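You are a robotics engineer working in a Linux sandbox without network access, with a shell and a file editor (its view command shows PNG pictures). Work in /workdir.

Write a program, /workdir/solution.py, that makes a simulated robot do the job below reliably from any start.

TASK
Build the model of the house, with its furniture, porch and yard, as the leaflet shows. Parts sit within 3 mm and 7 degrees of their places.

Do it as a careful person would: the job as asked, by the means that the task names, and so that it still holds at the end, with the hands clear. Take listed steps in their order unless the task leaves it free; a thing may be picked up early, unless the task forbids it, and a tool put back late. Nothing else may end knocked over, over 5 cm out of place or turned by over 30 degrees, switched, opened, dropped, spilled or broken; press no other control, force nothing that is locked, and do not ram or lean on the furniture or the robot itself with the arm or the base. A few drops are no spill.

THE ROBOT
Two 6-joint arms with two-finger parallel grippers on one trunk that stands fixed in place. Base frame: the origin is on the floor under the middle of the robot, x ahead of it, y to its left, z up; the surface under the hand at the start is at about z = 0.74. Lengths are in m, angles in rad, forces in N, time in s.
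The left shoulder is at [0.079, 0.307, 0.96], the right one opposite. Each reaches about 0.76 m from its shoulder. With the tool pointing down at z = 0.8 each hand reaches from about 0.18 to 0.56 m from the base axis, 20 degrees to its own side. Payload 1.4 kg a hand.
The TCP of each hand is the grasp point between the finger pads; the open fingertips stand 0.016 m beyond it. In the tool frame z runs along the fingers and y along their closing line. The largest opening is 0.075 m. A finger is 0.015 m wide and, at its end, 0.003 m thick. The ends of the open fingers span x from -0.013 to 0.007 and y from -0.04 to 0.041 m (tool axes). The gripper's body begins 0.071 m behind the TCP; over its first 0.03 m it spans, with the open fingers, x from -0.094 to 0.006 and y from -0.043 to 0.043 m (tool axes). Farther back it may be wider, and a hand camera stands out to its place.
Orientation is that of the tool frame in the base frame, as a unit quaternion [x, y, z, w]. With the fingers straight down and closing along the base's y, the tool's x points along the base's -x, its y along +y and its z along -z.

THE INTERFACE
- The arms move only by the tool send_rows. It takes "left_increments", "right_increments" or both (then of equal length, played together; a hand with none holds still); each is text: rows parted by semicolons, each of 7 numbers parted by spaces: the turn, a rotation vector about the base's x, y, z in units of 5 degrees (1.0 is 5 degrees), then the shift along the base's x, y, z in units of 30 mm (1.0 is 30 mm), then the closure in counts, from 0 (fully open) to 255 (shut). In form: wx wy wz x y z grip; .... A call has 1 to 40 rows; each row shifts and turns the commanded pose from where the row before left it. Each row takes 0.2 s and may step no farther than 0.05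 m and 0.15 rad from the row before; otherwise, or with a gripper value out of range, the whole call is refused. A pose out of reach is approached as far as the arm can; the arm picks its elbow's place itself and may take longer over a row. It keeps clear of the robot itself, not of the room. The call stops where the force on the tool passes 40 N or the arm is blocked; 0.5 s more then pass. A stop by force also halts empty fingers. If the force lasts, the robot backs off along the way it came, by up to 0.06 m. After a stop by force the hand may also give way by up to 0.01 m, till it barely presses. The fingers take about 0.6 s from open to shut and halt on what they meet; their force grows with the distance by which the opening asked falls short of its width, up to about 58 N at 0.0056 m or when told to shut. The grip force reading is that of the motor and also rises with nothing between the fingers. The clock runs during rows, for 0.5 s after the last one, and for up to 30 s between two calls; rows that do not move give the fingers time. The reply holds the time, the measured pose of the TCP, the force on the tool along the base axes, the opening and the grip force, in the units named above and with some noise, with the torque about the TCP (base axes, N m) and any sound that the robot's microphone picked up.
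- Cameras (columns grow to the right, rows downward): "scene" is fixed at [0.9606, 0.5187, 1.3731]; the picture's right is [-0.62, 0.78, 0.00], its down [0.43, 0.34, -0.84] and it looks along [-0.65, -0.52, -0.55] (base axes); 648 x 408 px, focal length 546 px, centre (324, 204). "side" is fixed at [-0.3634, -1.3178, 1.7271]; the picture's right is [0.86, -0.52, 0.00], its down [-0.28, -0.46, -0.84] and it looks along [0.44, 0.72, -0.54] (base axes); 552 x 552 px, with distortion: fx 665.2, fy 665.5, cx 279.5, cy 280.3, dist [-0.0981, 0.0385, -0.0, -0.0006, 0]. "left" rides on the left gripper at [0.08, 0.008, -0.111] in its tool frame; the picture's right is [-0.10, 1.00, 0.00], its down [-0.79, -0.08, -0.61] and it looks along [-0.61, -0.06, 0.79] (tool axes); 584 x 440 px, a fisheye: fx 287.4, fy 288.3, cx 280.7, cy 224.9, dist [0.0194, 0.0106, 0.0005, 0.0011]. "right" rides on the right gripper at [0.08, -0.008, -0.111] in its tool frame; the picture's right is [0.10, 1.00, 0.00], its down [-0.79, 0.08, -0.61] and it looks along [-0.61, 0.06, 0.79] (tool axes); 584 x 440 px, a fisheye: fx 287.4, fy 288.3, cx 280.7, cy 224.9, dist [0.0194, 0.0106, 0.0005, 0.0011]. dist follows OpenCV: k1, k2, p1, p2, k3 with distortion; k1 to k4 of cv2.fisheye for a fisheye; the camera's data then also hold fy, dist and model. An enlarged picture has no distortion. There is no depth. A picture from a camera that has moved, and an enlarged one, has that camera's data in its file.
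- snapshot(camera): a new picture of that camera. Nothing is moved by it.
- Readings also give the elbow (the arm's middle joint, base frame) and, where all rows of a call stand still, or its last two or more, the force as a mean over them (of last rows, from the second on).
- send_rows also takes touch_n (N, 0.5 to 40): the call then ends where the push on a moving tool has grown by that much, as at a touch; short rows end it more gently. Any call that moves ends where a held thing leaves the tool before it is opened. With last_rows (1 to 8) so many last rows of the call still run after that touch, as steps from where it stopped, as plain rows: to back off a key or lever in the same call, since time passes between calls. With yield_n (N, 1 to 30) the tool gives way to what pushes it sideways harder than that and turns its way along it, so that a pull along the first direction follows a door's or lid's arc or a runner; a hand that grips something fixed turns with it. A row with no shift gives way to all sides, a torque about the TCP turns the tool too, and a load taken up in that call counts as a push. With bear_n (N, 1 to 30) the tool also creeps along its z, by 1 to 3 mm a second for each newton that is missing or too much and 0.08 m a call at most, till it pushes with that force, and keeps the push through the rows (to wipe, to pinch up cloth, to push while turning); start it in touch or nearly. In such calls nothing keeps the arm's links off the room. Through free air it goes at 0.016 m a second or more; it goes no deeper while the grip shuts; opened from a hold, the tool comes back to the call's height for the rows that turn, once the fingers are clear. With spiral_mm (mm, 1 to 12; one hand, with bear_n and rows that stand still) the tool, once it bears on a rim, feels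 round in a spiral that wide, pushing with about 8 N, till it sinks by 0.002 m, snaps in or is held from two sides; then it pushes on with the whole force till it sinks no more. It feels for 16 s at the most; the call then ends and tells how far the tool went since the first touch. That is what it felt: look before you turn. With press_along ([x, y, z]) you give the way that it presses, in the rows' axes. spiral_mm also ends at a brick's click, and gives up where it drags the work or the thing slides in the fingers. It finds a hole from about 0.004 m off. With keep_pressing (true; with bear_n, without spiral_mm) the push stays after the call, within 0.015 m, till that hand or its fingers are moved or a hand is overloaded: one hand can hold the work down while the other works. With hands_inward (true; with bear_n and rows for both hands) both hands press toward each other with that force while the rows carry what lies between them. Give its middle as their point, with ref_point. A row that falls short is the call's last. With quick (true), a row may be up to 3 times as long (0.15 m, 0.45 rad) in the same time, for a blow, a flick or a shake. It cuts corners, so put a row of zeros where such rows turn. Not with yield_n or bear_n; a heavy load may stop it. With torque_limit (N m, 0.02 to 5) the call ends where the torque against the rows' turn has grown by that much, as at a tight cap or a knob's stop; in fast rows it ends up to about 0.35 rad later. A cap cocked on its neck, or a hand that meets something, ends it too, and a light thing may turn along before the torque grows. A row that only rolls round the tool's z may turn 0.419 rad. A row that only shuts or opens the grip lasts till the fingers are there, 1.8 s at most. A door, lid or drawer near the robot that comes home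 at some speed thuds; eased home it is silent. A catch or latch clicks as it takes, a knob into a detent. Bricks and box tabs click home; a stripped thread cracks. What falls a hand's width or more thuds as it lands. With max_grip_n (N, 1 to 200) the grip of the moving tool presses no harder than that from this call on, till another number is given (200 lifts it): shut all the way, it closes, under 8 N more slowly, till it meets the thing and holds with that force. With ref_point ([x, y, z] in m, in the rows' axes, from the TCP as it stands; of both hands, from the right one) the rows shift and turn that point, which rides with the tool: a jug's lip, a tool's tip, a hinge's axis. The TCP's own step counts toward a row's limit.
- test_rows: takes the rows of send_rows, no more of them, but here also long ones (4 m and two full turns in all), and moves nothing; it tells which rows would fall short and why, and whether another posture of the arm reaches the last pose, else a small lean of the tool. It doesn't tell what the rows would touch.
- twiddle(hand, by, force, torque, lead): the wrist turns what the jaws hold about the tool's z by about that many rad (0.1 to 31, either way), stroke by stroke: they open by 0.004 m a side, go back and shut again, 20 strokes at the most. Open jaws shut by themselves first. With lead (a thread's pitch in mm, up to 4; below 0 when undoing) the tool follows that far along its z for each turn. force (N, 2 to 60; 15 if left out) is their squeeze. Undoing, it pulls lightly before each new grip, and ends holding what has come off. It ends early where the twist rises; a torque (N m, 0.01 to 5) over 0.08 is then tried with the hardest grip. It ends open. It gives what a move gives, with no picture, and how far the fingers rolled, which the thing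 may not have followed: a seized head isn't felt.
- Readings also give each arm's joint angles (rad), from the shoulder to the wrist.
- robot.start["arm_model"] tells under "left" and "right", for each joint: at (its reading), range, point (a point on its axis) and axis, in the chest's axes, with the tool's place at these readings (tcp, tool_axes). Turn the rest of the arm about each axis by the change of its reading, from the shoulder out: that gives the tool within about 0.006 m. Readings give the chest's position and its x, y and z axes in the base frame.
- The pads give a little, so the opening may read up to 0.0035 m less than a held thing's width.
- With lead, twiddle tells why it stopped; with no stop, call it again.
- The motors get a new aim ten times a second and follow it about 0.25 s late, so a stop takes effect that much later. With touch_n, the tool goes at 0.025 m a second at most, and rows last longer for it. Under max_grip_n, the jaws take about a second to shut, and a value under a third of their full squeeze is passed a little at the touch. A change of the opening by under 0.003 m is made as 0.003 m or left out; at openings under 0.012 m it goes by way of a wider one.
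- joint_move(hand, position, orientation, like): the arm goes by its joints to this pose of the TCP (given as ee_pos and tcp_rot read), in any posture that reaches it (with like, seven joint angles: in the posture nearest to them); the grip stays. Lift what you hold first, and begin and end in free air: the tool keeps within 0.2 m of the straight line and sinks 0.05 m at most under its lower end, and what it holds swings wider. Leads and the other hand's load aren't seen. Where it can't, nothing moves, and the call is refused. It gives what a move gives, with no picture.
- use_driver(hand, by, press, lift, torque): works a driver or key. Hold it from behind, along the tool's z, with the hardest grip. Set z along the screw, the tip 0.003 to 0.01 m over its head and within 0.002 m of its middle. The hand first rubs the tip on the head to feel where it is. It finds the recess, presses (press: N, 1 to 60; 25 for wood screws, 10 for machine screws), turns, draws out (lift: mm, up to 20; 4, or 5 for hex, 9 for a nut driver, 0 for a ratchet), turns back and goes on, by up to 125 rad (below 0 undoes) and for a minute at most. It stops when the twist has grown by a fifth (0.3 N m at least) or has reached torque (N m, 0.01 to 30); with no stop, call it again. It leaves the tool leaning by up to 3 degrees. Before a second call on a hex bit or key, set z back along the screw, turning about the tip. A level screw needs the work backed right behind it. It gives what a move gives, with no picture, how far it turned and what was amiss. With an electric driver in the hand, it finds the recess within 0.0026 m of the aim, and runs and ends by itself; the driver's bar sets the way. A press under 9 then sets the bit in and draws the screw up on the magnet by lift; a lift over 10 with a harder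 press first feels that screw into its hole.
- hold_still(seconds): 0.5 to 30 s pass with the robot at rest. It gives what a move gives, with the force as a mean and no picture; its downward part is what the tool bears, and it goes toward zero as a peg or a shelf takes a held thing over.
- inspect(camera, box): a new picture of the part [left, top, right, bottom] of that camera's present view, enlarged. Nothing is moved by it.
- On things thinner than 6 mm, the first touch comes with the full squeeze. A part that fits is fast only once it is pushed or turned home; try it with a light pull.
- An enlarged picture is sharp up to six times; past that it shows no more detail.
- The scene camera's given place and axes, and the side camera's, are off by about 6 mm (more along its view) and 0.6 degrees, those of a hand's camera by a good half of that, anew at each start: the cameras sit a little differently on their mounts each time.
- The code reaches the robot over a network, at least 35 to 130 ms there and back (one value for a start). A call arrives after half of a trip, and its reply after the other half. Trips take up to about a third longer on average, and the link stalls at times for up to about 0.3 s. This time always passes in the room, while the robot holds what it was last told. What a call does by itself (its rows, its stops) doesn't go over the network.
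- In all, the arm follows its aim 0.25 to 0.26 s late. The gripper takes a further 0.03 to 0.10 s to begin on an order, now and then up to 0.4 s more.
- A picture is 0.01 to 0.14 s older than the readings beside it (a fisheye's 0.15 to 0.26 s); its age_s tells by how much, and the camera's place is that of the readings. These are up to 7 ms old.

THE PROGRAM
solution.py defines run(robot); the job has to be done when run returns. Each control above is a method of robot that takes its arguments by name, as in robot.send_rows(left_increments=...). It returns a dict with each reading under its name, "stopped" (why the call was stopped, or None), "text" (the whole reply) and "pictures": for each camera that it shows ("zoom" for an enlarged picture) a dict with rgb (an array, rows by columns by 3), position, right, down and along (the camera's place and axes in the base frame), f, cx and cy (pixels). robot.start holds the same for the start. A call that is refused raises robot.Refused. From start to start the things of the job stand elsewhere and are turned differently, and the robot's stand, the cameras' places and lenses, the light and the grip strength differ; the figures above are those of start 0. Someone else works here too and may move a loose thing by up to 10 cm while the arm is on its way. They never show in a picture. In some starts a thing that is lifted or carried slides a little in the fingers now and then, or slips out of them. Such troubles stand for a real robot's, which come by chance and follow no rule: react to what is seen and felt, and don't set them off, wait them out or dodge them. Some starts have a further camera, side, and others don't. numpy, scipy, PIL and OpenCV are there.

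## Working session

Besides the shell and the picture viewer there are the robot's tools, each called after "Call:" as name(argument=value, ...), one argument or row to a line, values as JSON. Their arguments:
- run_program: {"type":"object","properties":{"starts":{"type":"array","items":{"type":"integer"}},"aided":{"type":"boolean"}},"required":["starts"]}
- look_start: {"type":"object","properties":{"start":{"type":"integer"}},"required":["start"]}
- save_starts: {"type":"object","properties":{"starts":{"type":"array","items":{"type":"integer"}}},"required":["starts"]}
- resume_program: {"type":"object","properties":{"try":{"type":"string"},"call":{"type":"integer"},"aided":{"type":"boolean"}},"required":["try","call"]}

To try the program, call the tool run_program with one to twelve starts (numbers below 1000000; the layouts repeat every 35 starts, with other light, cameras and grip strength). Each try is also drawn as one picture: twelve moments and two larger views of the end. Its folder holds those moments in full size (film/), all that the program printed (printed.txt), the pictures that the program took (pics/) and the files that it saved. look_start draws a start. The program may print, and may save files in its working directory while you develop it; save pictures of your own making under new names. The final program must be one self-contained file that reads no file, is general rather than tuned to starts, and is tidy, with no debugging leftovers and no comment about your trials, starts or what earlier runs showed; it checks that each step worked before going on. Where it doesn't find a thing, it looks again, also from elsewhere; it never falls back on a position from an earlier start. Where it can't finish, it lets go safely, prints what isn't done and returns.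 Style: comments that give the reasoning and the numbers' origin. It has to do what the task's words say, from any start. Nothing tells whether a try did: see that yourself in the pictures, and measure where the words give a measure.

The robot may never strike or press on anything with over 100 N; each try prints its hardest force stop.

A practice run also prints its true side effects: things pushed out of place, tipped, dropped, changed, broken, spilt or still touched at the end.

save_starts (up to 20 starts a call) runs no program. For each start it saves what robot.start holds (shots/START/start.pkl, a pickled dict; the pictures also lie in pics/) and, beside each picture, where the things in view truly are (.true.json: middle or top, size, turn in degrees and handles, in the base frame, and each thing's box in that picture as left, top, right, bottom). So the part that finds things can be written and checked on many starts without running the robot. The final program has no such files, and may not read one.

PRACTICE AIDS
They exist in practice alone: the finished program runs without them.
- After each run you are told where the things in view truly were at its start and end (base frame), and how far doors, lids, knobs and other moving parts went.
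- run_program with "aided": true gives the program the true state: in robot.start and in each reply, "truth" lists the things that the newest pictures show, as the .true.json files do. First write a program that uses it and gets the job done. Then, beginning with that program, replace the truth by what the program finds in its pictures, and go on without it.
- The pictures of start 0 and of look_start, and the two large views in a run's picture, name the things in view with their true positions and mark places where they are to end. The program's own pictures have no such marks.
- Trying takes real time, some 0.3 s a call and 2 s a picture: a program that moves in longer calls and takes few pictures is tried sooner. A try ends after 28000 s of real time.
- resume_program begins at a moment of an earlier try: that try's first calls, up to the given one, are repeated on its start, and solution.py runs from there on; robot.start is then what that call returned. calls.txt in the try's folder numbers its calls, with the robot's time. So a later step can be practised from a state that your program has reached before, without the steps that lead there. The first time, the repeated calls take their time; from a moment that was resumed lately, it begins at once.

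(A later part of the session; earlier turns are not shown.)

View /workdir/v/last41.png

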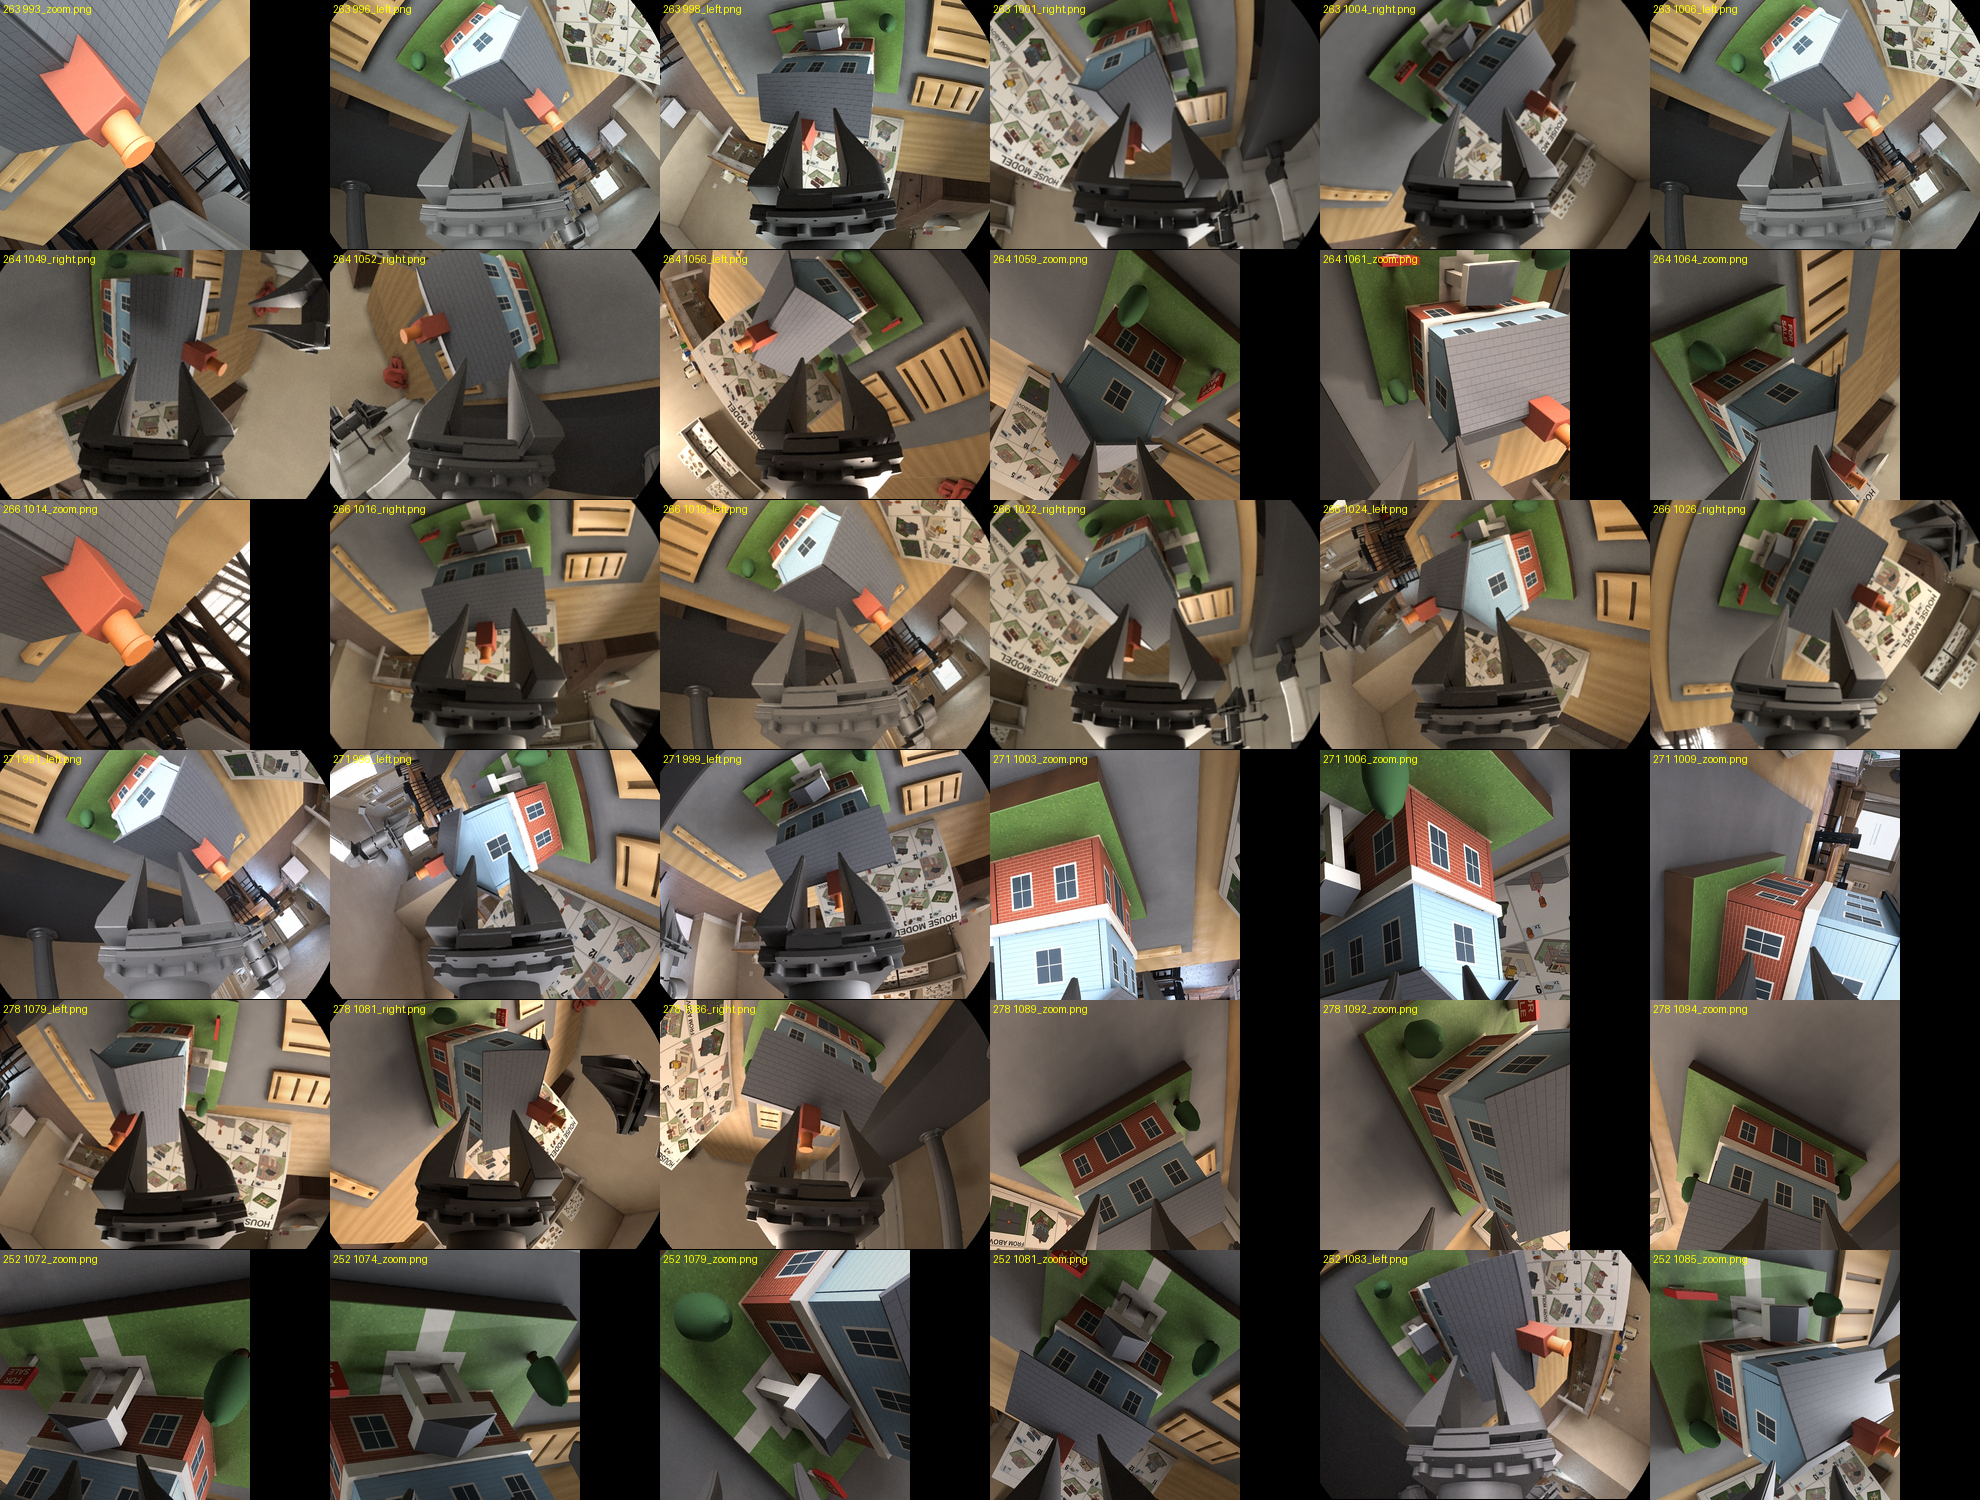

